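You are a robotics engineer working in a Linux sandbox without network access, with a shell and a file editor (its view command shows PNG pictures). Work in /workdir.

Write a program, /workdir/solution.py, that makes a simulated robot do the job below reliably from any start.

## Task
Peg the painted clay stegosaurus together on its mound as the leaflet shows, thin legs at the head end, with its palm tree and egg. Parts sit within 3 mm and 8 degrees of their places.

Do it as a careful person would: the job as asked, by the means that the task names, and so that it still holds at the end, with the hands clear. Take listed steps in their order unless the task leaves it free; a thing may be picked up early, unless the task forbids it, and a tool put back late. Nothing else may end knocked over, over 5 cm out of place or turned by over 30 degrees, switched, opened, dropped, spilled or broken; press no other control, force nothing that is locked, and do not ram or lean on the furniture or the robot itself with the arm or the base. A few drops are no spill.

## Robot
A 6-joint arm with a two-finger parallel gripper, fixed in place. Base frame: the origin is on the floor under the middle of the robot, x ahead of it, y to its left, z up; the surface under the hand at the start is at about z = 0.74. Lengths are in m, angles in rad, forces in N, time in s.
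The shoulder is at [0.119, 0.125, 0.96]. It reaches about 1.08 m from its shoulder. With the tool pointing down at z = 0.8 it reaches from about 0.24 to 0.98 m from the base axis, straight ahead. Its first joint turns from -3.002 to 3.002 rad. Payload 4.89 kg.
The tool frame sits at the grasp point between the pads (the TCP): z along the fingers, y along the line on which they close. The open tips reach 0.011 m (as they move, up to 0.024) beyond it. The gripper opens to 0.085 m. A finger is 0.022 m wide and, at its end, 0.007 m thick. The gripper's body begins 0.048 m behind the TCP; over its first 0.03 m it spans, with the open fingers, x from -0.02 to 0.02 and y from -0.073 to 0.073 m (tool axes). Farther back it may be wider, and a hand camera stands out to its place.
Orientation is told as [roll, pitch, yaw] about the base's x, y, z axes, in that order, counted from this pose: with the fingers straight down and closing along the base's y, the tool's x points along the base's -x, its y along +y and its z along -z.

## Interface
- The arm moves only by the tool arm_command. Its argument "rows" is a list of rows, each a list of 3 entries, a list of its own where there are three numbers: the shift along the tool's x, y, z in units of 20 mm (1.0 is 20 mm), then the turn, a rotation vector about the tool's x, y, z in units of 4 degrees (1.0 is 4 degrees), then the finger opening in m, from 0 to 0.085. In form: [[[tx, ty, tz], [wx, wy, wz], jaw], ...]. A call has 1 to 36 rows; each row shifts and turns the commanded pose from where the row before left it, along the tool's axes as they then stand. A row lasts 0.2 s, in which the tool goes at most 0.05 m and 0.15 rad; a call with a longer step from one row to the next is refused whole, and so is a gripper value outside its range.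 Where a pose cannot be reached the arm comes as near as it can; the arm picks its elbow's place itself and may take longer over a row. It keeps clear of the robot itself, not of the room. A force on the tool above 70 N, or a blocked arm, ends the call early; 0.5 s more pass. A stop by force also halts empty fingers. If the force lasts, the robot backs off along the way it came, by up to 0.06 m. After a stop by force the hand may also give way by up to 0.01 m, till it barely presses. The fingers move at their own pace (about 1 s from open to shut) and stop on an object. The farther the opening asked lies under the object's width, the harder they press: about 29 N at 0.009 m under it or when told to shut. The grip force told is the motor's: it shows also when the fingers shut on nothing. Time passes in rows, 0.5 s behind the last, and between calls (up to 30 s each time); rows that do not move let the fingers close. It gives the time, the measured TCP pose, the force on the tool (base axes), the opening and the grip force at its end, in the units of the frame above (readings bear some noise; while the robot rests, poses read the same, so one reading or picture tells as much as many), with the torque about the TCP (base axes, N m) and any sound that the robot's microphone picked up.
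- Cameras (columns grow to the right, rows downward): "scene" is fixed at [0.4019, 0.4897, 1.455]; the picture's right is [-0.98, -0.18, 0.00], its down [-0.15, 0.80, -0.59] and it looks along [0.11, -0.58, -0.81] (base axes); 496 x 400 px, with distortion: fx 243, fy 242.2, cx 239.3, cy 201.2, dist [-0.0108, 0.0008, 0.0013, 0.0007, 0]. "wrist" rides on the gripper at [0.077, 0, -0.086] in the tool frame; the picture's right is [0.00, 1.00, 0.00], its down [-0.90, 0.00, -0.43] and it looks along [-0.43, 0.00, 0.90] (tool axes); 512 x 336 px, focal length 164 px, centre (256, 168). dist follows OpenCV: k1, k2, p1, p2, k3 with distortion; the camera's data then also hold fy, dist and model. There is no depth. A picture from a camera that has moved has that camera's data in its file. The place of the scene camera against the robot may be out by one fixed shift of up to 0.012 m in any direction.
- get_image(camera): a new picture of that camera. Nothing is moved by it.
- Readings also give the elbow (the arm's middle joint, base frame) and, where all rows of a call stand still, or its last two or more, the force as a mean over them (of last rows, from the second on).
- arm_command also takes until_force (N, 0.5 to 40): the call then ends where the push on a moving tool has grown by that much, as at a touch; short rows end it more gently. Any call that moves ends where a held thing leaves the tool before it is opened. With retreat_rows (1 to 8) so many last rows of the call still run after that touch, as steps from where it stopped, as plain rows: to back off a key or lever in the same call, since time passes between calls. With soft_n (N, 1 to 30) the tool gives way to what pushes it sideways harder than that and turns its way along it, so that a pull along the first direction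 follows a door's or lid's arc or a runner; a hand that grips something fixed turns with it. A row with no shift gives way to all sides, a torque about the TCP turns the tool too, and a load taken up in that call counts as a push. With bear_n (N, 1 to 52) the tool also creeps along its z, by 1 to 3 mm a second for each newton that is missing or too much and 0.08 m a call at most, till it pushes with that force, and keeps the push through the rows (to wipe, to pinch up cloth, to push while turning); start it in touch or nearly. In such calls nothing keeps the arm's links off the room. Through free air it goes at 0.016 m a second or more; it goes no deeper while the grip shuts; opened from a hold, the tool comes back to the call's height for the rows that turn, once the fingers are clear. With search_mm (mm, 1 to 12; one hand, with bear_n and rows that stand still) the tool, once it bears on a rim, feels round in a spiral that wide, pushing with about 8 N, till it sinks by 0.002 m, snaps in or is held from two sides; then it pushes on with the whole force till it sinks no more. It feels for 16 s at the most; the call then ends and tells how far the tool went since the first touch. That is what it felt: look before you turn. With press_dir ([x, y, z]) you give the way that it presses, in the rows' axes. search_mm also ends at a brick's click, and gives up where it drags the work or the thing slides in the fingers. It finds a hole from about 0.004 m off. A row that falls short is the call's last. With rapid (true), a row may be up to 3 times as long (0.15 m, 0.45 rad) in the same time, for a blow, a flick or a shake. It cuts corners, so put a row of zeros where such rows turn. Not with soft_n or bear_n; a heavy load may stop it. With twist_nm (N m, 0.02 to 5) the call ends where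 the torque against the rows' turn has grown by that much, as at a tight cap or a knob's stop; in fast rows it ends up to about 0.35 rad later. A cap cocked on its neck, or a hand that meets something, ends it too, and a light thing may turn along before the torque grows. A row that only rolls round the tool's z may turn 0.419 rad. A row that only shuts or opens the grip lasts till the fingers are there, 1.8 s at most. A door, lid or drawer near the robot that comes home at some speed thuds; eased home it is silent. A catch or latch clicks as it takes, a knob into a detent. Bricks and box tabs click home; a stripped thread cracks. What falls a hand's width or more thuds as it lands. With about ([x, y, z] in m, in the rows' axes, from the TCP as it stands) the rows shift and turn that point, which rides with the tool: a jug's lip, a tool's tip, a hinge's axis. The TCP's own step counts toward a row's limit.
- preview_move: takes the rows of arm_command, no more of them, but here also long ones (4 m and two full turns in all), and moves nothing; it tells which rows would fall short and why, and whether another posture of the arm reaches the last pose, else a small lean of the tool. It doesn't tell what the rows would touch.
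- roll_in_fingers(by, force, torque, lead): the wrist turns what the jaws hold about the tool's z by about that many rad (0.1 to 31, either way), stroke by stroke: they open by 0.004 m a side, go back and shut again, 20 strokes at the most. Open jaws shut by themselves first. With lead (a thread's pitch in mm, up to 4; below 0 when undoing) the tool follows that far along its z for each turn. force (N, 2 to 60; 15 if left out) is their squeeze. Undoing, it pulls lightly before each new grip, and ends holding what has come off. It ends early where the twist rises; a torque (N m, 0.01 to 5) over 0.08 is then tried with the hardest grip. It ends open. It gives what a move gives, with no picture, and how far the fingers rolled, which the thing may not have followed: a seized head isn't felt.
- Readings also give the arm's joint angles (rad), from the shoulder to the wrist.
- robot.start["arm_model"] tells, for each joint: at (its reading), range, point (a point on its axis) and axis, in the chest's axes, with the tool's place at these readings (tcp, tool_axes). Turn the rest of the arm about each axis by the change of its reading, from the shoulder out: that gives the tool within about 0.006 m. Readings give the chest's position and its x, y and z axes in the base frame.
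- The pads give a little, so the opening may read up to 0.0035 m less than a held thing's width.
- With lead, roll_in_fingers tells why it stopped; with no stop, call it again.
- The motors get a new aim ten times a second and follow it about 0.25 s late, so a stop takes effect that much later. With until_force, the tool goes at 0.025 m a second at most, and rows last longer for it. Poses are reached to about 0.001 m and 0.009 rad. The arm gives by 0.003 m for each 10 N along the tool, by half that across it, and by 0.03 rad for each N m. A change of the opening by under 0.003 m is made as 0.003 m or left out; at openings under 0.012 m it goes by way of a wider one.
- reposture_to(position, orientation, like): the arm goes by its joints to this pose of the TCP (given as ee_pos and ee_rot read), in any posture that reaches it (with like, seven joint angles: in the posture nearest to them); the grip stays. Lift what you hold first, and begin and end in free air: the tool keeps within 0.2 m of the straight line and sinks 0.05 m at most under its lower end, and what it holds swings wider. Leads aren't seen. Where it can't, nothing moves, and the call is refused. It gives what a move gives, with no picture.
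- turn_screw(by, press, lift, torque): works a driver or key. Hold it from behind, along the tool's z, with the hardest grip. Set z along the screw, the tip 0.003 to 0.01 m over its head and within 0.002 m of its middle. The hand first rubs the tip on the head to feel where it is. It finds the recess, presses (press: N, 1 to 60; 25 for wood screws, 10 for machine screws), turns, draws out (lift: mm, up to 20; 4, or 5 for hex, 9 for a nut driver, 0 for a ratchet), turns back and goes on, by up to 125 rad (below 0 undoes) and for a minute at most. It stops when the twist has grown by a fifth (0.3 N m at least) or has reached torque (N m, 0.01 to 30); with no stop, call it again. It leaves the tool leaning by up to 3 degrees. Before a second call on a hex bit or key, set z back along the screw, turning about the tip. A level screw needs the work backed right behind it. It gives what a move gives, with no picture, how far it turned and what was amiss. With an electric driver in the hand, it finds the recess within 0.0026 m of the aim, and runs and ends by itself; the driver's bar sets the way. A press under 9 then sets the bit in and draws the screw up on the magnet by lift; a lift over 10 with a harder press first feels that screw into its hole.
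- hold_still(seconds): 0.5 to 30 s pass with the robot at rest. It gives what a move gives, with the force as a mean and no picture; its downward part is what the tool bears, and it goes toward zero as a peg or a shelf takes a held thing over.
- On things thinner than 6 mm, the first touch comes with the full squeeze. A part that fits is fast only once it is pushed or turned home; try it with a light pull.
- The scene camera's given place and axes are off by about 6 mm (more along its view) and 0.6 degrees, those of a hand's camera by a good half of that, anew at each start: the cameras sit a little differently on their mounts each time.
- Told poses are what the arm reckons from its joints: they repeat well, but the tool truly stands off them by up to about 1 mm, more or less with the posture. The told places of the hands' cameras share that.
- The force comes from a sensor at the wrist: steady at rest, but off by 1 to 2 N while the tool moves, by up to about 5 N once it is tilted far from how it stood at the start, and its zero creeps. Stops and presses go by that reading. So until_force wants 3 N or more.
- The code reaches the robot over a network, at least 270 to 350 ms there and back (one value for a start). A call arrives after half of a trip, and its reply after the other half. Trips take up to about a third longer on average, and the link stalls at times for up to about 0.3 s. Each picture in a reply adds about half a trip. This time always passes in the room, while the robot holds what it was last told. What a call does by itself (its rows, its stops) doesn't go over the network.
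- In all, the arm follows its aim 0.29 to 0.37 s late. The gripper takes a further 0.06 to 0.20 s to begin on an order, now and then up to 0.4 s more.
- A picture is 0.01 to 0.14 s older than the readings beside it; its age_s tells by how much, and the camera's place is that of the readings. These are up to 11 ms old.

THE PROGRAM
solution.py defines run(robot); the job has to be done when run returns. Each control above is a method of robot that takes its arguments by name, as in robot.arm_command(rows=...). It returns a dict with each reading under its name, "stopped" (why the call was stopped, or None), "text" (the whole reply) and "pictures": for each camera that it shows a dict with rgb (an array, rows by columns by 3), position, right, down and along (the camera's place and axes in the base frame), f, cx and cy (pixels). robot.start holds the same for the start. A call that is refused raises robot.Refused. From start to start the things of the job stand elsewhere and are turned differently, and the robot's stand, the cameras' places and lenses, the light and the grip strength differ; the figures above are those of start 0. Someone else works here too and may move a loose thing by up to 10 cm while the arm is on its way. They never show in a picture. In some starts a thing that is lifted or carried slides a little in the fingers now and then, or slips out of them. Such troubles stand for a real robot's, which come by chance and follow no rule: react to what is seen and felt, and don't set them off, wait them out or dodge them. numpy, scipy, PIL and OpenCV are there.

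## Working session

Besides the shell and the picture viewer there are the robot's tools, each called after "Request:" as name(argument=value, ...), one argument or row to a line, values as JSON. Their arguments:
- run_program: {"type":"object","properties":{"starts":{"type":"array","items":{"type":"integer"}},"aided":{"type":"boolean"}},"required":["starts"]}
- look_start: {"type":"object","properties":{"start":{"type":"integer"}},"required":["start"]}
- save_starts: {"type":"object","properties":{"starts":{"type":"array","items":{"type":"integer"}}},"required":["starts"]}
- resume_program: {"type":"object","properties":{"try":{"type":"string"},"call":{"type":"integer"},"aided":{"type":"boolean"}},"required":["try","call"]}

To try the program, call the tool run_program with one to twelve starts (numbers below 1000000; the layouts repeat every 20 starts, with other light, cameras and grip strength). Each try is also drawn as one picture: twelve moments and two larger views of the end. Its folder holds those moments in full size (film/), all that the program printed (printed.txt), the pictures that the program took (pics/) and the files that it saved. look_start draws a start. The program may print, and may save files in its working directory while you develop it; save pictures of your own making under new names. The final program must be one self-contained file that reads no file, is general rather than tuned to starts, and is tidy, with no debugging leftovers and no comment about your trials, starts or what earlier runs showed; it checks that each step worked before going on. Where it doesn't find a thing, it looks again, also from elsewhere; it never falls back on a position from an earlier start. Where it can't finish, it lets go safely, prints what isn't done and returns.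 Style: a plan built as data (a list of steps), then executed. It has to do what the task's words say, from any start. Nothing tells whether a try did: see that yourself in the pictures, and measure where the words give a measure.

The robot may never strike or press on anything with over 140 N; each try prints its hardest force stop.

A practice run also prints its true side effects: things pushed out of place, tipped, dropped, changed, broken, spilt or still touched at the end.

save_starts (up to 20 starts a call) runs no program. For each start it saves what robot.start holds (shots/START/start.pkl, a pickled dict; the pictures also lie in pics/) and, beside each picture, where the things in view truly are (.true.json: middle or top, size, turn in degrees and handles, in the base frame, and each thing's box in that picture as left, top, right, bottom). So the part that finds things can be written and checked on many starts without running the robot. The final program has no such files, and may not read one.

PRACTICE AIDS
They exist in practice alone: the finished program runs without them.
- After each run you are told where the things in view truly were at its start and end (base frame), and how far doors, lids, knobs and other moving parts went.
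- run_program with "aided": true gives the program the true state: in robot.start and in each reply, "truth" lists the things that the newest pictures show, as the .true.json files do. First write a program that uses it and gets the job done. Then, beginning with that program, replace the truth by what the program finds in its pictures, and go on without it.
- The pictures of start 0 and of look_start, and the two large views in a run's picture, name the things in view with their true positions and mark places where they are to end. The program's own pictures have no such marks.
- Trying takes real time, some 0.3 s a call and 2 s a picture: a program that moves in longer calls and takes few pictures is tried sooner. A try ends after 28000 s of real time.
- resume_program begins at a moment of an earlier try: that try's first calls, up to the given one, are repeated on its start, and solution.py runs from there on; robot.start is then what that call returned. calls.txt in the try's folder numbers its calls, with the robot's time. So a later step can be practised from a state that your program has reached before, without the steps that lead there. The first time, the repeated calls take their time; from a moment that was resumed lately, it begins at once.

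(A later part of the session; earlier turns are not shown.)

```bash
cd /workdir; cat src/d_vision.py
```

```text
# ---------------------------------------------------------------------------------------------
# Pictures
# ---------------------------------------------------------------------------------------------

# How much a pixel looks like each paint, from log(R/G), log(G/B) and its brightest channel.
PAINTS = {
    "green": lambda a, b, v: ramp(a, -0.03, -0.12) * ramp(b, 0.02, 0.11),
    "blue": lambda a, b, v: ramp(a, -0.03, -0.09) * ramp(b, 0.08, 0.02) * ramp(v, 50, 80),
    "red": lambda a, b, v: ramp(a, 0.33, 0.5) * ramp(a - 1.6 * b, 0, 0.15),
    "orange": lambda a, b, v: (ramp(a + b, 0.72, 0.97) * ramp(a - 0.36 * b, 0, 0.08)
                               * ramp(1.6 * b - a, 0, 0.15) * ramp(v, 60, 100)),
    "yellow": lambda a, b, v: (ramp(b, 0.42, 0.6) * ramp(0.36 * b - a, 0, 0.08)
                               * ramp(a, -0.12, -0.05) * ramp(v, 45, 80)),
    "pale": lambda a, b, v: ramp(a + b, 0.42, 0.32) * ramp(a + b, 0.06, 0.14) * ramp(a, -0.05, 0) * ramp(v, 55, 85),
    "glare": lambda a, b, v: ramp(a + b, 0.2, 0.14) * ramp(a, -0.14, -0.09) * ramp(v, 238, 250),
    "cream": lambda a, b, v: np.maximum(PAINTS["pale"](a, b, v), PAINTS["glare"](a, b, v)),
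    "bark": lambda a, b, v: (ramp(a, 0.22, 0.28) * ramp(a, 0.65, 0.5) * ramp(a - b, -0.08, -0.02)
                             * ramp(v - 700 * np.clip(a - b, -0.02, 0.04), 165, 130)),
    "dark": lambda a, b, v: ramp(a, 0.16, 0.22) * ramp(a, 0.65, 0.5) * ramp(a - b, -0.24, -0.17) * ramp(v, 100, 78),
    "dim bark": lambda a, b, v: np.maximum(PAINTS["bark"](a, b, v), PAINTS["dark"](a, b, v)),
    "white": lambda a, b, v: ramp(a, -0.12, -0.06) * ramp(a + b, 0.28, 0.2) * ramp(v, 90, 130),
    "wood": lambda a, b, v: ramp(a, 0.03, 0.08) * ramp(b, 0.12, 0.18) * ramp(b, 0.6, 0.5) * ramp(v, 90, 120),
    "warm": lambda a, b, v: np.maximum(ramp(a, 0.02, 0.12) * ramp(a + b, 0.25, 0.45), PAINTS["murky"](a, b, v)),
    "murky": lambda a, b, v: ramp(a, -0.1, -0.03) * ramp(a + b, -0.02, 0.08) * ramp(v, 90, 60) * ramp(v, 14, 22),
    "dim cream": lambda a, b, v: np.maximum(PAINTS["pale"](a, b, 2 * v), PAINTS["glare"](a, b, v)),
    "dim blue": lambda a, b, v: PAINTS["blue"](a, b, 2 * v),
}
# What the paints look like in the shade between the fingers; the trunk's sides are always in the shade.
SHADED = {"red": "warm", "orange": "warm", "yellow": "warm", "cream": "dim cream", "blue": "dim blue",
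          "bark": "dim bark"}
WOOD_TINT = np.array([0.205, 0.275])
EDGE_OFFSETS = np.arange(-9, 9.01, 0.5)
EDGE_METRIC = np.array([[0.2, 0.2, 0.2], [1, -1, 0], [0, 0.7, -0.7]], np.float32).T


def sample(image, uv):
    """The image at these pixel places (an array of rows by columns by 2)."""
    uv = np.clip(uv, -1e4, 1e4).astype(np.float32)
    return cv2.remap(image, uv[..., 0], uv[..., 1], cv2.INTER_LINEAR)


def told_camera_pose(picture):
    axes = np.array([picture["right"], picture["down"], picture["along"]], float).T
    return pose(picture["position"], Rotation.from_matrix(axes).as_matrix())


class Camera:
    """The wrist camera: its told place on the tool, and the error of that which calibration finds."""

    def __init__(self, mount):
        self.mount = mount
        self.error = np.eye(4)
        self.tint = np.zeros(2)

    def place_on_tool(self):
        return self.mount @ self.error


class View:
    """One wrist picture, with the pose of the tool and the opening of the fingers."""

    def __init__(self, picture, camera, opening):
        self.camera, self.opening = camera, opening
        self.held = []
        self.rgb = np.asarray(picture["rgb"], np.float32)
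        self.size = np.array(self.rgb.shape[1::-1])
        self.focal = np.array([picture["f"], picture.get("fy", picture["f"])])
        self.centre = np.array([picture["cx"], picture["cy"]]) - 0.5
        self.told = told_camera_pose(picture)
        self.tool = self.told @ inverse(camera.mount)
        soft = cv2.GaussianBlur(self.rgb, (0, 0), 0.6) + 6
        self.chroma = np.log(soft[..., :2] / soft[..., 1:])
        self.bright = soft.max(2)
        self.masks = {}
        self.pads = self.cover([apply(self.tool, box_corners([box])) for box in finger_boxes(opening)[1:3]])

    @property
    def eye(self):
        return self.told @ self.camera.error

    def paint(self, name):
        if name not in self.masks:
            a, b = np.moveaxis(self.chroma - self.camera.tint, 2, 0)
            self.masks[name] = PAINTS[name](a, b, self.bright).astype(np.float32)
        return self.masks[name]

    def project(self, points, eye=None):
        q = apply(inverse(self.eye if eye is None else eye), points)
        return q[..., :2] / np.maximum(q[..., 2:], MM) * self.focal + self.centre

    def on_plane(self, uv, z):
        """Where the rays of these pixels meet the level plane at height z."""
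        eye = self.eye
        rays = np.c_[(uv - self.centre) / self.focal, np.ones(len(uv))] @ eye[:3, :3].T
        return eye[:3, 3] + rays * ((z - eye[2, 3]) / np.minimum(rays[:, 2], -1e-3))[:, None]

    def sees(self, points, margin=8):
        """Which points lie in the picture and not behind the hand."""
        uv = self.project(points)
        inside = ((uv > margin) & (uv < self.size - 1 - margin)).all(1)
        start = self.camera.place_on_tool()[:3, 3]
        rays = apply(inverse(self.tool), points) - start
        rays[abs(rays) < 1e-9] = 1e-9
        for low, high in finger_boxes(self.opening):
            a, b = (low - start) / rays, (high - start) / rays
            enter, leave = np.minimum(a, b).max(1), np.maximum(a, b).min(1)
            inside &= ~((enter < leave) & (enter < 0.985) & (leave > 0))
        return inside

    def cover(self, solids, grow=0):
        """The mask of the pixels that these convex solids take up."""
        mask = np.zeros(self.rgb.shape[:2], np.uint8)
        for points in solids:
            if apply(inverse(self.eye), points)[:, 2].min() > 5 * MM:
                hull = cv2.convexHull(np.round(self.project(points) * 8).astype(np.int32))
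                cv2.fillConvexPoly(mask, hull, 1, shift=3)
        return cv2.dilate(mask, np.ones((2 * grow + 1, 2 * grow + 1), np.uint8))

    def hand_mask(self):
        boxes = finger_boxes(self.opening)
        return self.cover([apply(self.tool, box_corners([box])) for box in boxes], grow=3)

    def edges(self, uv, normals, paint, reach):
        """Search along each normal for the paint's edge: its offset, a weight, and if all is paint."""
        lines = uv[:, None] + EDGE_OFFSETS[None, :, None] * normals[:, None]
        colours = sample(self.rgb, lines)
        offsets = EDGE_OFFSETS[4:-4]
        blind = np.zeros(len(uv), bool)
        if paint == "hole":
            light = colours.sum(2) + 15
            gate = ramp(1 - light[:, 1:-7] / light[:, 7:-1], 0.15, 0.4)
        elif paint == "peg":
            wooden = ramp(sample(self.chroma[..., 0], lines), 0.04, 0.12)
            gate = 0.7 * wooden[:, 1:-7]
        else:
            member = sample(self.paint(paint), lines)
            gate = np.clip(member[:, :-8] - member[:, 8:], 0, 1)
            middle = len(EDGE_OFFSETS) // 2
            blind = member[:, middle - 4:middle + 8].min(1) > 0.5
        slope = np.linalg.norm((colours[:, 6:-2] - colours[:, 2:-6]) @ EDGE_METRIC, axis=2)
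        peak = np.zeros(slope.shape, bool)
        peak[:, 1:-1] = (slope[:, 1:-1] >= slope[:, :-2]) & (slope[:, 1:-1] > slope[:, 2:])
        score = gate * slope * peak * np.exp(-0.5 * (offsets / reach) ** 2) * (abs(offsets) <= 2 * reach)
        best, row = np.clip(score.argmax(1), 1, len(offsets) - 2), np.arange(len(uv))
        before, top, after = slope[row, best - 1], slope[row, best], slope[row, best + 1]
        fine = np.clip(0.5 * (before - after) / np.minimum(before - 2 * top + after, -1e-6), -0.5, 0.5)
        weights = gate[row, best] * ramp(top, 5, 20) * (score[row, best] > 0)
        return offsets[best] + 0.5 * fine, weights, blind

    def dark_spots(self):
        """The middles of the small dark spots that lie on wood or clay."""
        light = self.rgb.max(2)
        around = cv2.medianBlur(light.astype(np.uint8), 15).astype(np.float32)
        wooden = cv2.blur(self.paint("wood"), (15, 15))
        dark = np.clip(1 - light / np.maximum(around, 30), 0, 1)
        count, labels, stats, _ = cv2.connectedComponentsWithStats((dark > 0.27).astype(np.uint8))
        spots = []
        for label in range(1, count):
            left, top, width, height, area = stats[label]
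            if not 3 <= area <= 160 or max(width, height) > 2.2 * min(width, height) + 1 or min(left, top) < 2:
                continue
            window = np.s_[top - 1:top + height + 1, left - 1:left + width + 1]
            near = cv2.dilate((labels[window] == label).astype(np.uint8), np.ones((3, 3), np.uint8))
            weights = ramp(dark[window], 0.1, 0.6) * near
            if wooden[window].mean() > 0.45:
                v, u = np.indices(weights.shape)
                spots.append(np.array([(weights * u).sum(), (weights * v).sum()]) / weights.sum() + (left - 1, top - 1))
        return np.array(spots).reshape(-1, 2)


# ---------------------------------------------------------------------------------------------
# Measuring a part: its outline is fitted to the edges in the pictures
# ---------------------------------------------------------------------------------------------

Fit = namedtuple("Fit", "pose support seen misfit")

# How far from the outline an edge is looked for, in pixels, round by round.
REACHES, WIDE_REACHES = (3, 2, 1.2, 1.2), (4, 3, 2, 1.2, 1.2)


def hull_sides(corners):
    """The sides of a convex polygon: their vectors, lengths and outward normals."""
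    sides = np.roll(corners, -1, 0) - corners
    lengths = np.maximum(np.linalg.norm(sides, axis=1), 1e-9)
    return sides, lengths, np.c_[sides[:, 1], -sides[:, 0]] / lengths[:, None]


def outline(view, kind, T, floor, others):
    """Per piece: the paint, the points of its visible outline, their pixels and their normals."""
    eye = view.eye
    hulls = []
    for piece in kind.pieces:
        points = apply(T, piece.points)
        if piece.paint in (None, "cuff") or (points - eye[:3, 3]).dot(eye[:3, 2]).min() < 0.015:
            continue
        if piece.paint == "hole" and (T[:3, :3] @ piece.normal) @ unit(eye[:3, 3] - points.mean(0)) < 0.45:
            continue
        uv = view.project(points)
        order = cv2.convexHull(uv.astype(np.float32), returnPoints=False)[:, 0]
        hulls.append((piece.paint, points[order], uv[order]) + hull_sides(uv[order]))
    for index, (paint, points, corners, sides, lengths, normals) in enumerate(hulls):
        if lengths.sum() > 3000:
            continue
        ends = np.cumsum(lengths)
        along = np.arange(0.3, ends[-1], 1.5)
        side = np.searchsorted(ends, along)
        share = (1 - (ends[side] - along) / lengths[side])[:, None]
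        spots = points[side] * (1 - share) + np.roll(points, -1, 0)[side] * share
        uv, normal = view.project(spots), normals[side]
        keep = view.sees(spots) & (spots[:, 2] > floor) & (sample(view.pads, (uv + normal)[None])[0] == 0)
        for other, (other_paint, other_points, other_corners, _, _, other_normals) in enumerate(hulls):
            if other == index or "hole" in (paint, other_paint):
                continue
            outside = ((uv + 1.5 * normal) @ other_normals.T - (other_corners * other_normals).sum(1)).max(1) > 0
            if paint == "peg":
                nearer = np.linalg.norm(spots - eye[:3, 3], axis=1) < np.linalg.norm(
                    other_points - eye[:3, 3], axis=1).min() + 2 * MM
                outside |= nearer
            keep &= outside
        for thing in others:
            keep[keep] = ~thing.hides(eye[:3, 3], spots[keep])
        if keep.any():
            yield paint, spots[keep], uv[keep], normal[keep]


def fit(kind, guess, views, spread, frame=None, floor=-np.inf, others=(), reaches=REACHES, in_hand=False,
        first=(0, 0, 0)):
    """The pose that best explains the pictures.

    spread: how far it may be from the guess, in mm along and degrees about the axes of the frame.
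    floor, others: what lies under this height or behind these things is hidden.
    in_hand: poses are told in the tool's frame, so that pictures from different places agree.
    first: the shift from the guess at which the search begins.
    """
    frame = pose(apply(guess, kind.middle)) if frame is None else frame
    prior = 1 / (np.array(spread, float) * np.repeat([MM, DEG], 3)) ** 2
    change = np.r_[first, 0.0, 0.0, 0.0]

    def moved():
        return frame @ pose(change[:3]) @ turn(change[3:]) @ inverse(frame) @ guess

    for reach in reaches:
        T, found = moved(), []
        for view in views:
            base = view.tool if in_hand else np.eye(4)
            for paint, spots, uv, normal in outline(view, kind, base @ T, floor, list(others) + view.held):
                look = SHADED.get(paint, paint) if in_hand or paint == "bark" else paint
                offsets, weights, blind = view.edges(uv, normal, look, reach)
                found.append((view, base, apply(inverse(base @ T), spots), uv + offsets[:, None] * normal,
                              normal, weights, blind, np.full(len(uv), paint != "peg")))
        if not found:
            return Fit(guess, 0.0, 0, np.inf)
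        weights, blind, painted = (np.concatenate([item[k] for item in found]) for k in (5, 6, 7))
        trust = weights / 0.3 ** 2 / max(1.0, weights.sum() / (14 * len(views)))
        for _ in range(3):
            T, misses, slopes = moved(), [], []
            for view, base, spots, target, normal, *_ in found:
                eye, axes = view.eye, base @ frame
                world = apply(base @ T, spots)
                q = apply(inverse(eye), world)
                pull = normal * view.focal / q[:, 2:]
                pull = np.c_[pull, -(pull * q[:, :2]).sum(1) / q[:, 2]] @ eye[:3, :3].T @ axes[:3, :3]
                misses.append(((view.project(world) - target) * normal).sum(1))
                slopes.append(np.c_[pull, np.cross(apply(inverse(axes), world) - change[:3], pull)])
            miss, slope = np.concatenate(misses), np.vstack(slopes)
            robust = trust / (1 + (miss / (0.4 * reach)) ** 2)
            change -= np.linalg.solve(slope.T @ (slope * robust[:, None]) + np.diag(prior),
                                      slope.T @ (robust * miss) + prior * change)
    agrees = (weights > 0.15) & (abs(miss) < 1.0) & painted
    counted = max((painted & (agrees | ~blind)).sum(), 0.5 * painted.sum(), 1)
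    misfit = np.where(weights > 0.15, np.minimum(abs(miss), 1.5), 1.5) ** 2
    return Fit(moved(), agrees.sum() / counted, int(painted.sum()), misfit.mean())


def fit_held(held, view):
    """A held part's pose on the tool: much as it was gripped, unless the picture shows that it has slid.

    A part that was not standing may have turned as the fingers shut.
    """
    kind = held.kind

    def fitted(spread, **options):
        return fit(kind, held.home, [view], spread, frame=pose(apply(held.home, kind.grip_point)), in_hand=True,
                   **options)

    def covered(result):
        solids = [apply(view.tool @ result.pose, piece.points) for piece in kind.pieces if piece.paint == kind.paint]
        return (2 * view.paint(SHADED.get(kind.paint, kind.paint))[view.cover(solids) > view.pads] - 1).sum()

    if not held.standing:
        result = fitted((1.2, 1.2, 1.2, 4, 4, 3 if kind.symmetry else 0.01))
        return result.pose if result.support > 0.4 else held.home
    down = view.tool[:3, :3].T @ -Z
    firm = fitted((0.25, 0.4, 0.15, 0.6 + kind.wobble, 0.4 + kind.wobble, 1.5), reaches=REACHES[1:])
    spread = (0.6, 0.4, 3, 0.6 + kind.wobble, 0.5 if kind is EGG else 3, 1.5)
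    slid = [fitted(spread, first=down * slide * MM) for slide in (0, 4, 8, 12)]
    slid = [result for result in slid if result.support > 0.5 and covered(result) > 0.93 * covered(firm) - 5]
    if slid:
        best = min(slid, key=lambda result: result.misfit + 8 * np.linalg.norm((result.pose - firm.pose)[:3, 3]))
        if best.misfit < firm.misfit - 0.2:
            return best.pose
    return firm.pose if firm.support > 0.4 else held.home


# ---------------------------------------------------------------------------------------------
# Finding things: pictures are laid on a level plane and matched with footprints
# ---------------------------------------------------------------------------------------------

class Area:
    """A level rectangle, as a grid of cells."""

    def __init__(self, frame, half_size, cell=1.5 * MM):
        self.frame, self.half_size, self.cell = frame, np.asarray(half_size), cell
        xs, ys = (np.arange(-half, half, cell) for half in half_size)
        x, y = np.meshgrid(xs, ys)
        self.points = apply(frame, np.dstack([x, y, np.zeros_like(x)]))

    def lay(self, view, image, z):
        """An image of this view, as it falls on the area at height z."""
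        points = self.points.copy()
        points[..., 2] = z
        return sample(image, view.project(points))

    def holds(self, points, margin):
        return (abs(apply(inverse(self.frame), points)[..., :2]) < self.half_size + margin).all(-1)


def find_board(view):
    """The largest wooden patch at table height, as an Area; None if there is none."""
    z = TABLE_GUESS + BOARD_THICKNESS
    area = Area(pose((*view.tool[:2, 3], z)), (0.45, 0.65), 4 * MM)
    wood = (area.lay(view, view.paint("wood"), z) > 0.5).astype(np.uint8)
    wood = cv2.morphologyEx(wood, cv2.MORPH_OPEN, np.ones((3, 3), np.uint8))
    wood = cv2.morphologyEx(wood, cv2.MORPH_CLOSE, np.ones((3, 3), np.uint8))
    count, labels, stats, _ = cv2.connectedComponentsWithStats(wood)
    if count < 2 or stats[1:, 4].max() * area.cell ** 2 < 0.05:
        return None
    patch = area.points[labels == 1 + stats[1:, 4].argmax()][:, :2]
    middle, size, angle = cv2.minAreaRect(patch.astype(np.float32))
    yaw = angle * DEG + (np.pi / 2 if size[0] > size[1] else 0)
    yaw = (yaw + np.pi / 2) % np.pi - np.pi / 2
    return Area(flat_pose(*middle, z, yaw), np.sort(size) / 2)


def wood_tint(view, board):
    """The camera's colour cast, from the board's wood."""
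    z = board.frame[2, 3]
    wood = (board.lay(view, view.paint("wood"), z) > 0.9) & (board.lay(view, view.rgb.max(2), z) < 240)
    if wood.sum() < 500:
        return np.zeros(2)
    return np.clip(np.median(board.lay(view, view.chroma, z)[wood], axis=0) - WOOD_TINT, -0.08, 0.08)


def find_mound(view, z):
    """The mound's pose, from the pattern of its five peg holes near height z; None if unseen."""
    spots = view.on_plane(view.dark_spots(), z)
    seen, holes = spots[:, 0] + 1j * spots[:, 1], MOUND_HOLES[:, 0] + 1j * MOUND_HOLES[:, 1]
    best = (3 * MM, None, None)
    for first, last in permutations(seen, 2):
        factor = (last - first) / (holes[4] - holes[0])
        if abs(abs(factor) - 1) < 0.15:
            misses = abs((first + (holes - holes[0]) * factor)[:, None] - seen).min(1)
            if misses.max() < best[0]:
                best = (misses.max(), first - holes[0] * factor, factor)
    _, middle, factor = best
    if middle is None:
        return None
    eye = view.eye[:3, 3]
    return flat_pose(*(eye + ([middle.real, middle.imag, z] - eye) / abs(factor)), np.angle(factor))


def calibrate(camera, views, mound):
    """Set the camera's error from pictures of the mound's holes; give the mound's pose and the misfit."""
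    spots = [view.dark_spots() for view in views]
    state = np.r_[np.zeros(6), mound[:3, 3], heading(mound)]

    def expected(state, view):
        eye = view.told @ pose(state[:3]) @ turn(state[3:6])
        return view.project(apply(flat_pose(*state[6:]), MOUND_HOLES), eye)

    def misses(state, pairs):
        pixels = [(expected(state, view)[holes] - uv).ravel() / 0.2 for view, holes, uv in pairs]
        return np.concatenate(pixels + [state[:3] / (3 * MM), state[3:6] / (0.4 * DEG)])

    for slack in (16, 3):
        pairs = []
        for view, seen in zip(views, spots):
            wanted = expected(state, view)
            shifts = (seen[None] - wanted[:, None]).reshape(-1, 2)
            shifts = shifts[np.linalg.norm(shifts, axis=1) < slack]
            if len(shifts):
                gaps = np.linalg.norm(wanted[None, :, None] + shifts[:, None, None] - seen, axis=3)
                gaps = gaps[np.minimum(gaps.min(2), 3).sum(1).argmin()]
                holes = np.flatnonzero(gaps.min(1) < 2.5)
                if len(holes) >= 3:
                    pairs.append((view, holes, seen[gaps.argmin(1)[holes]]))
        if len(pairs) < 4:
            return None, np.inf
        result = least_squares(misses, state, args=(pairs,), loss="soft_l1", x_scale=MM)
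        state = result.x
    camera.error = pose(state[:3]) @ turn(state[3:6])
    return flat_pose(*state[6:]), 0.2 * np.median(abs(result.fun[:-6]))


def footprint(kind, T, floor, cell):
    """A pattern that answers 1 to the painted footprint of a part at this pose, its middle at the centre."""
    middle = apply(T, kind.middle)
    shapes = [apply(T, piece.points) for piece in kind.pieces if piece.paint == kind.paint]
    shapes = [(points[points[:, 2] > floor] - middle)[:, :2] / cell for points in shapes]
    half = int(max(abs(points).max() for points in shapes if len(points))) + 7
    inside = np.zeros((2 * half + 1, 2 * half + 1), np.uint8)
    for points in shapes:
        if len(points):
            cv2.fillConvexPoly(inside, cv2.convexHull(np.round((points + half) * 8).astype(np.int32)), 1, shift=3)
    distance = cv2.distanceTransform(1 - inside, cv2.DIST_L2, 3)
    ring = (distance > 1.5) & (distance < 6)
    return (inside / inside.sum() - ring / ring.sum()).astype(np.float32)


def propose(kind, rest, floor, area, views, masks, count):
    """Likely poses of a part that lies like rest, but anywhere in the area and turned any way.

    masks: per view, the pixels that other things leave free.
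    """
    heights = np.concatenate([apply(rest, piece.points)[:, 2] for piece in kind.pieces if piece.paint == kind.paint])
    low, high = max(heights.min(), floor), heights.max()
    levels = [(low + high) / 2] if high - low < 0.07 else np.linspace(low + 0.015, high - 0.015, 4)
    votes, voters = 0.0, 0.0
    for (view, mask), z in product(zip(views, masks), levels):
        free = mask.astype(np.float32)
        votes = votes + area.lay(view, view.paint(kind.paint) * free, z)
        voters = voters + area.lay(view, free, z)
    plan = (votes / np.maximum(voters, 0.7 * len(levels)) * (voters > 0.5)) ** 2
    upright = rest[2, 2] > 0.99
    if upright and kind.symmetry == 0:
        yaws = [0.0]
    else:
        yaws = np.arange(0, 2 * np.pi / (kind.symmetry if upright else 1) - 1e-6, 11.25 * DEG)
    turned = [turn(Z * yaw) @ rest for yaw in yaws]
    scores = np.array([cv2.filter2D(plan, -1, footprint(kind, T, floor, area.cell), borderType=cv2.BORDER_CONSTANT)
                       for T in turned])
    best, poses = scores.max(0), []
    for _ in range(count):
        row, column = np.unravel_index(best.argmax(), best.shape)
        if best[row, column] < 0.12:
            break
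        T = turn(Z * heading(area.frame)) @ turned[scores[:, row, column].argmax()]
        T[:2, 3] += area.points[row, column, :2] - apply(T, kind.middle)[:2]
        poses.append(T)
        cv2.circle(best, (int(column), int(row)), int(0.015 / area.cell), 0.0, -1)
    return poses


# ---------------------------------------------------------------------------------------------
# Making out a part that has fallen and may lie any way up
# ---------------------------------------------------------------------------------------------

def blobs(view, mask, kind, z):
    """The patches of a part's paint, as they fall on the plane at height z: places, pixels, and how well their
    size suits the part, from 0 to 1."""
    painted = cv2.morphologyEx((view.paint(kind.paint) * mask > 0.5).astype(np.uint8), cv2.MORPH_OPEN, np.ones((2, 2)))
    _, _, stats, pixels = cv2.connectedComponentsWithStats(painted)
    places = view.on_plane(pixels[1:], z)
    depths = apply(inverse(view.eye), places)[:, 2]
    ratios = stats[1:, 4] * (depths / view.focal[0]) ** 2 / kind.painted_area
    return places, pixels[1:], ramp(ratios, 0.15, 0.5) * ramp(ratios, 4, 2)


def locate(kind, views, masks, near):
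    """Where the rays to the part's paint meet, near this point; None if too few pictures show it."""
    normal, right, count = np.zeros((3, 3)), np.zeros(3), 0
    for view, mask in zip(views, masks):
        places, _, suits = blobs(view, mask, kind, near[2])
        scores = suits * ramp(np.linalg.norm(places - near, axis=1), 0.06, 0)
        if scores.max(initial=0) > 0:
            ray = unit(places[scores.argmax()] - view.eye[:3, 3])
            across = np.eye(3) - np.outer(ray, ray)
            normal, right, count = normal + across, right + across @ view.eye[:3, 3], count + 1
    return np.linalg.solve(normal, right) if count > 1 else None


def tumbles(kind):
    """Rotations that cover the ways in which a part may lie, in groups of equal tilt."""
    spins = np.arange(0, 360 / kind.symmetry, 45 if kind.symmetry < 8 else 22.5) if kind.symmetry else [0]
    for tilt in range(0, 181, 30):
        angles = list(product(np.arange(0, 360, 22.5), [tilt], spins if tilt % 180 else [0]))
        yield [pose(axes=R) for R in Rotation.from_euler("ZYZ", angles, degrees=True).as_matrix()]


def likeness(kind, T, views, masks):
    """How well a part at this pose covers the paint around it, from 0 to 1; a leg's cuff tells its foot."""
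    shared, either, cuff = 0.0, 1e-9, 0.0
    for view, mask in zip(views, masks):
        middle = apply(T, kind.paint_middle)
        half = 1.3 * kind.paint_radius * view.focal[0] / np.linalg.norm(middle - view.eye[:3, 3]) + 3
        (left, top), (right, bottom) = np.clip(view.project(middle) + [[-half], [half]], 0, view.size).astype(int)
        window = np.s_[top:bottom, left:right]
        covers = [view.cover([apply(T, piece.points) for piece in kind.pieces if piece.paint == paint])[window]
                  * mask[window] for paint in (kind.paint, "cuff")]
        paint = view.paint(kind.paint)[window] * mask[window]
        shared, either = shared + (paint * covers[0]).sum(), either + np.maximum(paint, covers[0]).sum()
        cuff += ((view.paint("dim cream")[window] - 0.5) * (covers[1] > covers[0])).sum()
    return (shared + cuff) / either


def eyes_missed(T, views):
    """The share of a head's eyes that face the camera at this pose and yet do not show."""
    eyes, normals = apply(T, HEAD_EYES), ((HEAD_EYES - HEAD.grip_point) * (0, 1, 1)) @ T[:3, :3].T
    misses = []
    for view, (eye, normal) in product(views, zip(eyes, normals)):
        if unit(normal) @ unit(view.eye[:3, 3] - eye) > 0.3:
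            white = cv2.dilate(view.paint("white"), np.ones((5, 5)))
            misses.append(1 - sample(white, view.project(eye)[None, None])[0, 0])
    return np.mean(misses) if misses else 0.3


def settled(kind, T, levels):
    """A lying part's pose, set down on the nearest of these levels and spun so that its width lies level."""
    if not kind.rolls and kind is not CROWN and abs(T[2, 2]) < 0.7:
        period = np.pi / 2 if kind.symmetry else np.pi
        spin = (np.arctan2(T[2, 1], T[2, 0]) + period / 2) % period - period / 2
        T = T @ turn(Z * spin) if kind.symmetry == 0 or abs(spin) < 12 * DEG else T
    drop = min(levels - lowest(T, kind.points), key=abs)
    return shifted(T, Z * drop) if abs(drop) < 3 * MM else T
```

```bash
cd /workdir; cat src/e_arm.py src/f_plan.py src/g_scene.py
```

```text
# ---------------------------------------------------------------------------------------------
# The arm
# ---------------------------------------------------------------------------------------------

MAX_ROWS = 36
MAX_YAW, MAX_LEAN, MAX_STRETCH = 125 * DEG, 61 * DEG, 0.785

# The arm reaches its poses in whole steps of about this length and angle.
GRID, NOTCH = 1.08 * MM, 0.009


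def tool_pose(place, yaw=0.0, pitch=0.0):
    """A pose of the tool: fingers down, pitched about the closing line, then turned about the vertical."""
    return pose(place) @ turn(Z * yaw) @ turn(Y * pitch) @ DOWN


def yaw_and_lean(tool):
    """A tool pose's turn about the vertical, and the rotation vector of its lean before that turn."""
    _, _, z, w = Rotation.from_matrix((tool @ DOWN)[:3, :3]).as_quat()
    yaw = (2 * np.arctan2(z, w) + np.pi) % (2 * np.pi) - np.pi
    return yaw, rotvec(turn(-Z * yaw) @ tool @ DOWN)


def reachable(tool):
    """Whether the arm takes up this pose with some room left in its joints."""
    yaw, lean = yaw_and_lean(tool)
    if abs(yaw) > MAX_YAW or np.linalg.norm(lean) > MAX_LEAN:
        return False
    last, middle, forearm = wrist_joints(tool)
    return np.linalg.norm(forearm - ARM_BASE) < MAX_STRETCH and unit(middle - last) @ tool[:3, 0] > -0.96


def between(start, goal, shares):
    """Tool poses on the straight way; the wrist never turns through its back."""
    (yaw_a, lean_a), (yaw_b, lean_b) = yaw_and_lean(start), yaw_and_lean(goal)
    return [pose(start[:3, 3] + share * (goal - start)[:3, 3]) @ turn(Z * (yaw_a + share * (yaw_b - yaw_a)))
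            @ turn(lean_a + share * (lean_b - lean_a)) @ DOWN for share in shares]


def separation(start, goal):
    """The length of that way and the angle turned along it."""
    (yaw_a, lean_a), (yaw_b, lean_b) = yaw_and_lean(start), yaw_and_lean(goal)
    return np.linalg.norm((goal - start)[:3, 3]), np.hypot(yaw_b - yaw_a, np.linalg.norm(lean_b - lean_a))


def nudged(T, nudge):
    """A pose shifted by the first three numbers and turned about its origin by the last three."""
    return pose(nudge[:3]) @ turn(nudge[3:], T[:3, 3]) @ T


def whole_steps(tool, goal, point, inward):
    """The nudge of whole steps that best brings a point of the tool onto its line to the goal.

    The shift does the coarse part; a notch of lean moves the point by less and does the rest.
    """
    across = np.eye(3) - np.outer(inward, inward)
    miss, askew = apply(goal, point) - apply(tool, point), rotvec(goal @ inverse(tool))
    options = []
    for notches in product((0, -1, 1), repeat=3):
        lean = np.array(notches) * NOTCH
        rest = across @ (miss - np.cross(lean, tool[:3, :3] @ point))
        shift = np.round(rest / GRID) * GRID
        cost = (np.linalg.norm(across @ (rest - shift)) + 1.2 * np.sum((askew - lean) ** 2)
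                + 0.12 * MM * (lean.any() or shift.any()) + 0.02 * MM * np.count_nonzero(lean))
        options.append((cost, np.r_[shift, lean]))
    return min(options, key=lambda option: option[0])[1]


class Arm:
    """Moves the tool through poses; keeps the latest readings, and as aim the pose that was commanded."""

    def __init__(self, robot):
        self.robot, self.reading = robot, robot.start
        self.aim, self.jaw = self.pose, min(self.width, WIDE_OPEN)
        self.camera = Camera(inverse(self.pose) @ told_camera_pose(robot.start["pictures"]["wrist"]))

    @property
    def pose(self):
        axes = Rotation.from_euler("xyz", self.reading["ee_rot"]).as_matrix()
        return pose(self.reading["ee_pos"], axes) @ DOWN

    @property
    def width(self):
        return self.reading["grip_width"]

    @property
    def force(self):
        return np.array(self.reading["ft_force"], float)

    def follow(self, legs, rest=1, **options):
        """Go along legs, each a goal and the shift per row; False if the arm was stopped on the way."""
        rows = []
        for goal, pace in legs:
            length, angle = separation(self.aim, goal)
            count = int(np.ceil(max(length / pace, angle / min(0.13, 6 * pace)) - 1e-3))
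            steps = np.r_[0.5, np.ones(count - 1), 0.5] if count > 1 else np.ones(count)
            for T in between(self.aim, goal, np.cumsum(steps) / max(count, 1)):
                step, self.aim = inverse(self.aim) @ T, T
                rows.append([(step[:3, 3] / 0.02).tolist(), (rotvec(step) / (4 * DEG)).tolist(), self.jaw])
        rows += [[[0, 0, 0], [0, 0, 0], self.jaw]] * rest
        for first in range(0, len(rows), MAX_ROWS):
            self.reading = self.robot.arm_command(rows=rows[first:first + MAX_ROWS], **options)
            if self.reading["stopped"]:
                self.aim = self.pose
                return False
        length, angle = separation(self.aim, self.pose)
        if length > 6 * MM or angle > 3 * DEG:
            self.aim = self.pose
            return False
        return True

    def feel(self, goals, force, pace=4 * MM):
        """Go slowly through these poses till the push grows by this force; True if it did not."""
        return self.follow([(goal, pace) for goal in goals], until_force=force)

    def grip(self, opening):
        self.jaw = float(np.clip(opening, 0, WIDE_OPEN))
        self.follow([])

    def look(self):
        return View(self.robot.get_image(camera="wrist")["pictures"]["wrist"], self.camera, self.width)
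# ---------------------------------------------------------------------------------------------
# The plan, in the order of the leaflet
# ---------------------------------------------------------------------------------------------

class Step:
    """Put a part of this kind on its host: seat and way are in the host's frame.

    depth: how far the peg goes in.
    short: how far from its seat the part is let go, where the host bears no push; with 0 it is pushed home.
    sag: the degrees by which the part hangs down once it is let go.
    lean: the degrees by which it is set toward the head, to stand upright on a host that sags.
    """

    def __init__(self, name, kind, host, seat, yaw=0.0, way=-Z, depth=12.0, short=0.0, sag=0.0, lean=0.0):
        self.name, self.kind, self.host, self.way = name, kind, host, way
        self.depth, self.short = depth * MM, short * MM
        self.seat = flat_pose(*np.array(seat) * MM, yaw) @ turn(Y * lean * DEG, Z * self.depth * 0.7)
        reach = kind.points @ way
        self.tip = kind.points[reach > reach.max() - 0.1 * MM].mean(0)
        self.level = way[2] == 0
        self.hover = self.depth + (5 if self.level else 14) * MM
        self.sag = turn(np.cross(way, Z) * sag * DEG, self.tip)


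PLAN = [
    Step("front right leg", THIN_LEG, "mound", (30, -15.5, -12)),
    Step("hind right leg", THICK_LEG, "mound", (-30, -15.5, -12)),
    Step("front left leg", THIN_LEG, "mound", (30, 15.5, -12)),
    Step("hind left leg", THICK_LEG, "mound", (-30, 15.5, -12)),
    Step("body", BODY, "mound", (0, 0, 33.8), depth=10),
    Step("head", HEAD, "body", (73.2, 0, 3.2), way=-X, depth=15.9, sag=2),
    Step("tail", TAIL, "body", (-73.2, 0, 3.1), way=X, depth=16.1, sag=2.3),
    Step("front yellow plate", YELLOW_PLATE, "body", (52, 0, 36), depth=14.4),
    Step("front orange plate", ORANGE_PLATE, "body", (27, 0, 43.2)),
    Step("red plate", RED_PLATE, "body", (0, 0, 45)),
    Step("hind orange plate", ORANGE_PLATE, "body", (-27, 0, 43.2)),
    Step("hind yellow plate", YELLOW_PLATE, "body", (-52, 0, 36), depth=14.4),
    Step("inner tail spike", SPIKE, "tail", (-48, 0, 3.7), depth=17, short=2, lean=2.5),
    Step("outer tail spike", SPIKE, "tail", (-76, 0, 3.1), depth=13.5, short=2, lean=3.5),
    Step("egg", EGG, "mound", (75, 36, -7), depth=7),
    Step("palm trunk", TRUNK, "mound", (-82, -43, -12)),
    Step("palm crown", CROWN, "palm trunk", (0, 0, 112), depth=9),
]
# ---------------------------------------------------------------------------------------------
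# What is known of the table, and what the hand has to keep clear of
# ---------------------------------------------------------------------------------------------

GOOD_SUPPORT, SOME_SUPPORT, GOOD_LIKENESS = 0.55, 0.35, 0.6


class Obstacles:
    """Points on things, and the ground: the table, the board, and what the work stands on."""

    def __init__(self, points, ground, level):
        self.points, self.ground, self.level = points, ground, level
        self.ground_points = np.vstack([np.zeros((0, 3))] + [apply(thing.pose, thing.kind.skin) for thing in ground])

    def gaps(self, tool, boxes, held=None):
        """How far the hand, with the wrist and what it holds, is from things and from the ground at this pose."""
        corners, joints = apply(tool, box_corners(boxes)), wrist_joints(tool)
        feet = np.vstack([corners, joints - Z * HOUSING_RADIUS]
                         + ([apply(tool @ held.pose, held.kind.points)] if held else []))
        gaps = []
        for points in (self.points, self.ground_points):
            points = points[points[:, 2] > feet[:, 2].min() - 0.02]
            high = points[points[:, 2] > joints[:, 2].min() - HOUSING_RADIUS - 0.02]
            points = apply(inverse(tool), points)
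            gaps.append(min(box_clearance(boxes, points),
                            np.linalg.norm(high[:, None] - joints, axis=2).min(initial=1) - HOUSING_RADIUS,
                            held.kind.gap(apply(inverse(held.pose), points)) if held else np.inf))
        if gaps[1] < 6 * MM:
            gaps += [thing.kind.gap(apply(inverse(thing.pose), corners)) for thing in self.ground]
        return np.array([gaps[0], min(*gaps[1:], (feet[:, 2] - self.level(feet)).min())])


class Scene:
    """The board, the loose parts, and by name what is fixed: the mound, the racks and the pegged parts."""

    def __init__(self, board):
        self.board, self.loose, self.fixed, self.slots = board, [], {}, []

    @property
    def floor(self):
        return self.board.frame[2, 3]

    def ground_level(self, points, margin=0.008):
        """The height of the board under points that lie over it, or within the margin; else that of the table."""
        return np.where(self.board.holds(points, margin), self.floor, self.floor - BOARD_THICKNESS)

    def things(self, but=()):
        return [thing for thing in self.loose + list(self.fixed.values()) if thing not in but]

    def parts(self, but=()):
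        return [thing for thing in self.things(but) if thing.kind in CONTENTS]

    def missing(self):
        """The kinds that are not all known, each with the number that lacks."""
        known = [thing.kind for thing in self.things()]
        return {kind: CONTENTS.count(kind) - known.count(kind) for kind in CONTENTS
                if CONTENTS.count(kind) > known.count(kind)}

    def seat(self, step):
        return self.fixed[step.host].pose @ step.seat

    def obstacles(self, but=(), host=None):
        """A host counts as ground. A leaning fence behind the board stands for the leaflet."""
        depth, length = self.board.half_size
        fence = apply(self.board.frame, [[depth + 0.02 + 0.4 * z, y, z] for z in np.arange(0, 0.2, 0.01)
                                         for y in np.arange(-length, length, 0.01)])
        parts = self.parts(but=[*but, host])
        return Obstacles(np.vstack([fence] + [apply(part.pose, part.kind.skin) for part in parts]),
                         self.things(but=[*but, *parts]), self.ground_level)

    def measure(self, part, views, slack, reaches=REACHES):
        """Fit a loose part; slack is in mm."""
        spin = 0.01 if part.kind.symmetry == 0 else 2 * slack
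        spread, floor = (slack, slack, slack, 2 * slack, 2 * slack, spin), -np.inf
        if part.standing:
            spread, floor = (slack, slack, 0.2, 0.05, 0.05, spin), self.floor + part.kind.stand + part.kind.sunk + MM
        return fit(part.kind, part.pose, views, spread, frame=part.pose @ pose(part.kind.middle), reaches=reaches,
                   floor=floor, others=self.parts(but=[part]))

    def settle(self, part):
        if not part.standing:
            levels = self.floor + np.array([-BOARD_THICKNESS, 0, RACK_HEIGHT, MOUND_HEIGHT])
            part.pose = settled(part.kind, part.pose, levels)

    def measure_host(self, step, views):
        host = self.fixed[step.host]
        result = fit(host.kind, host.home, views, host.kind.play, frame=host.home, others=self.parts(but=[host]))
        if result.support > 0.4:
            host.pose = result.pose

    def stand_off(self, step, views):
        """How far a pegged part stands out of its hole; None if the pictures do not show it there."""
        part = self.fixed[step.name]
        self.measure_host(step, views)
        seat = self.seat(step) @ step.sag
        home = seat @ turn(Z * heading(inverse(self.fixed[step.host].home @ step.seat) @ part.home))
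        spread = (*(0.7 + 2.5 * abs(step.way)), 2, 2, 2 if part.kind.symmetry else 0.01)
        result = min((fit(part.kind, home, views, spread, frame=seat, others=self.parts(but=[part]),
                          first=-step.way * out * MM) for out in (0, 6)), key=lambda result: result.misfit)
        if result.support < 0.4 or angle_between(result.pose[:3, 2], home[:3, 2]) > 12 * DEG:
            return None
        part.pose = result.pose
        return (home - result.pose)[:3, 3] @ seat[:3, :3] @ step.way

    def free_masks(self, views):
        """Per view, the pixels that neither the hand nor a known part takes up."""
        known = [points for thing in self.parts() for points in thing.solids()]
        return [1 - (view.hand_mask() | view.cover(known, grow=1)) for view in views]

    def candidates(self, kind, views, count):
        """Standing parts of this kind that the pictures may show, each with its support, the surest first."""
        rest = pose(Z * (self.floor + kind.stand))
        guesses = propose(kind, rest, self.floor + kind.stand + kind.sunk, self.board, views,
                          self.free_masks(views), count)
        if kind.symmetry == 1:
            guesses += [turn(Z * np.pi, apply(T, kind.paint_middle)) @ T for T in guesses]
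        found = []
        for T in guesses:
            middle = apply(T, kind.middle)
            near = sorted((view for view in views if view.sees(middle[None])[0]),
                          key=lambda view: np.linalg.norm(view.eye[:3, 3] - middle))[:3]
            result = self.measure(Thing(kind, T, standing=True), near, 4, reaches=WIDE_REACHES)
            found.append((result.support, Thing(kind, result.pose, near, standing=True)))
        return sorted(found, key=lambda item: -item[0])

    def is_free(self, point):
        return all(part.kind.gap(apply(inverse(part.pose), point[None])) > 2 * MM for part in self.parts())

    def add_standing(self, views):
        """Note the missing parts that these pictures show standing."""
        for kind, wanted in self.missing().items():
            for support, part in self.candidates(kind, views, wanted + 3):
                if support > GOOD_SUPPORT and kind in self.missing() and self.is_free(part.middle):
                    self.loose.append(part)

    def add_racks(self):
        """A rack runs along the board under each row of parts that stand sunk."""
        rows = {}
        for part in sorted(self.loose, key=lambda part: part.middle[0]):
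            if part.standing and part.kind.stand:
                T = inverse(shifted(self.board.frame, Z * RACK_HEIGHT)) @ part.pose
                rows.setdefault(next((x for x in rows if abs(x - T[0, 3]) < 0.015), T[0, 3]), []).append((part.kind, T))
        for number, slots in enumerate(rows.values()):
            self.fixed[f"rack {number}"] = Thing(rack_kind(slots), shifted(self.board.frame, Z * RACK_HEIGHT))
            self.slots += [(f"rack {number}", kind, T) for kind, T in slots]

    def free_slots(self, part):
        """Steps that stand a part in a free hole of a rack, the nearest first."""
        kind, depth = part.kind, part.kind.sunk / MM
        steps = [Step(kind.name, kind, rack, (*T[:2, 3] / MM, -depth), heading(T), depth=depth, short=depth / 2.4)
                 for rack, owner, T in self.slots if rack_hole(owner) == rack_hole(kind)]
        steps = [step for step in steps if all(np.linalg.norm((other.middle - self.seat(step)[:3, 3])[:2]) > 0.015
                                               for other in self.parts(but=[part]))]
        return sorted(steps, key=lambda step: np.linalg.norm(self.seat(step)[:3, 3] - part.middle))

    def suspects(self, kind, views):
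        """Places on and around the board that show unexplained paint of this kind, the likeliest first."""
        places, suits = [], []
        for view, mask in zip(views, self.free_masks(views)):
            for place, _, suit in zip(*blobs(view, mask, kind, self.floor + 0.01)):
                x, y, _ = apply(inverse(self.board.frame), place)
                depth, length = self.board.half_size
                if suit > 0 and -depth - 0.2 < x < depth + 0.04 and abs(y) < length + 0.15:
                    places.append(place)
                    suits.append(suit)
        places, suits, found = np.array(places).reshape(-1, 3), np.array(suits), []
        near = np.linalg.norm(places[:, None] - places, axis=2) < 0.035
        while suits.any():
            group = near[(near @ suits).argmax()] * suits
            found.append(group @ places / group.sum())
            suits = suits * (group == 0)
        return found

    def make_out(self, kind, views, near):
        """The part of this kind that close pictures show near a point, any way up, and its likeness."""
        masks = self.free_masks(views)
        middle = locate(kind, views, masks, near)
        if middle is None:
            return 0.0, None
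        parts = []
        for rotations in tumbles(kind):
            guesses = [pose(middle) @ R @ pose(-kind.paint_middle) for R in rotations]
            guesses.sort(key=lambda T: -likeness(kind, T, views, masks))
            parts += [Thing(kind, T, views) for T in guesses[:4]]
        for part, slack in product(parts, (5, 3)):
            part.pose = self.measure(part, views, slack, WIDE_REACHES).pose
        parts += [part for support, part in self.candidates(kind, views, 3) if support > GOOD_SUPPORT]

        def score(part):
            seen = likeness(kind, part.pose, views, masks) + self.measure(part, views, 1, REACHES[2:]).support
            sunk = self.ground_level(part.middle, -0.01) - lowest(part.pose, kind.points)
            return seen / 2 - 0.2 * ramp(sunk, 2 * MM, 8 * MM) + 0.02 * part.pose[2, 2] + 0.03 * part.standing

        best, part = max(((score(part), part) for part in parts), key=lambda item: item[0])
        if kind.rolls:
            part = self.with_true_roll(part, views)
        self.settle(part)
        return best, part

    def with_true_roll(self, part, views):
        """A long round part looks much the same on its back, so every turn about its length is tried."""
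        kind = part.kind
        guesses = [part.pose @ turn(X * roll * DEG, kind.grip_point) for roll in range(0, 360, 15)]
        fits = [fit(kind, T, views, (3, 3, 3, 5, 6, 3), frame=T @ pose(kind.grip_point), others=self.parts())
                for T in guesses]
        T = min(fits, key=lambda one: one.misfit + (0.3 * eyes_missed(one.pose, views) if kind is HEAD else 0)).pose
        if abs(roll_of(T)) > 18 * DEG or abs(T[2, 0]) > 4 * DEG or abs(T[2, 3] - self.floor) > 3.5 * MM:
            return Thing(kind, T, views)
        part = Thing(kind, flat_pose(*T[:2, 3], self.floor, heading(T)), views, standing=True)
        part.pose = self.measure(part, views, 3).pose
        return part
```

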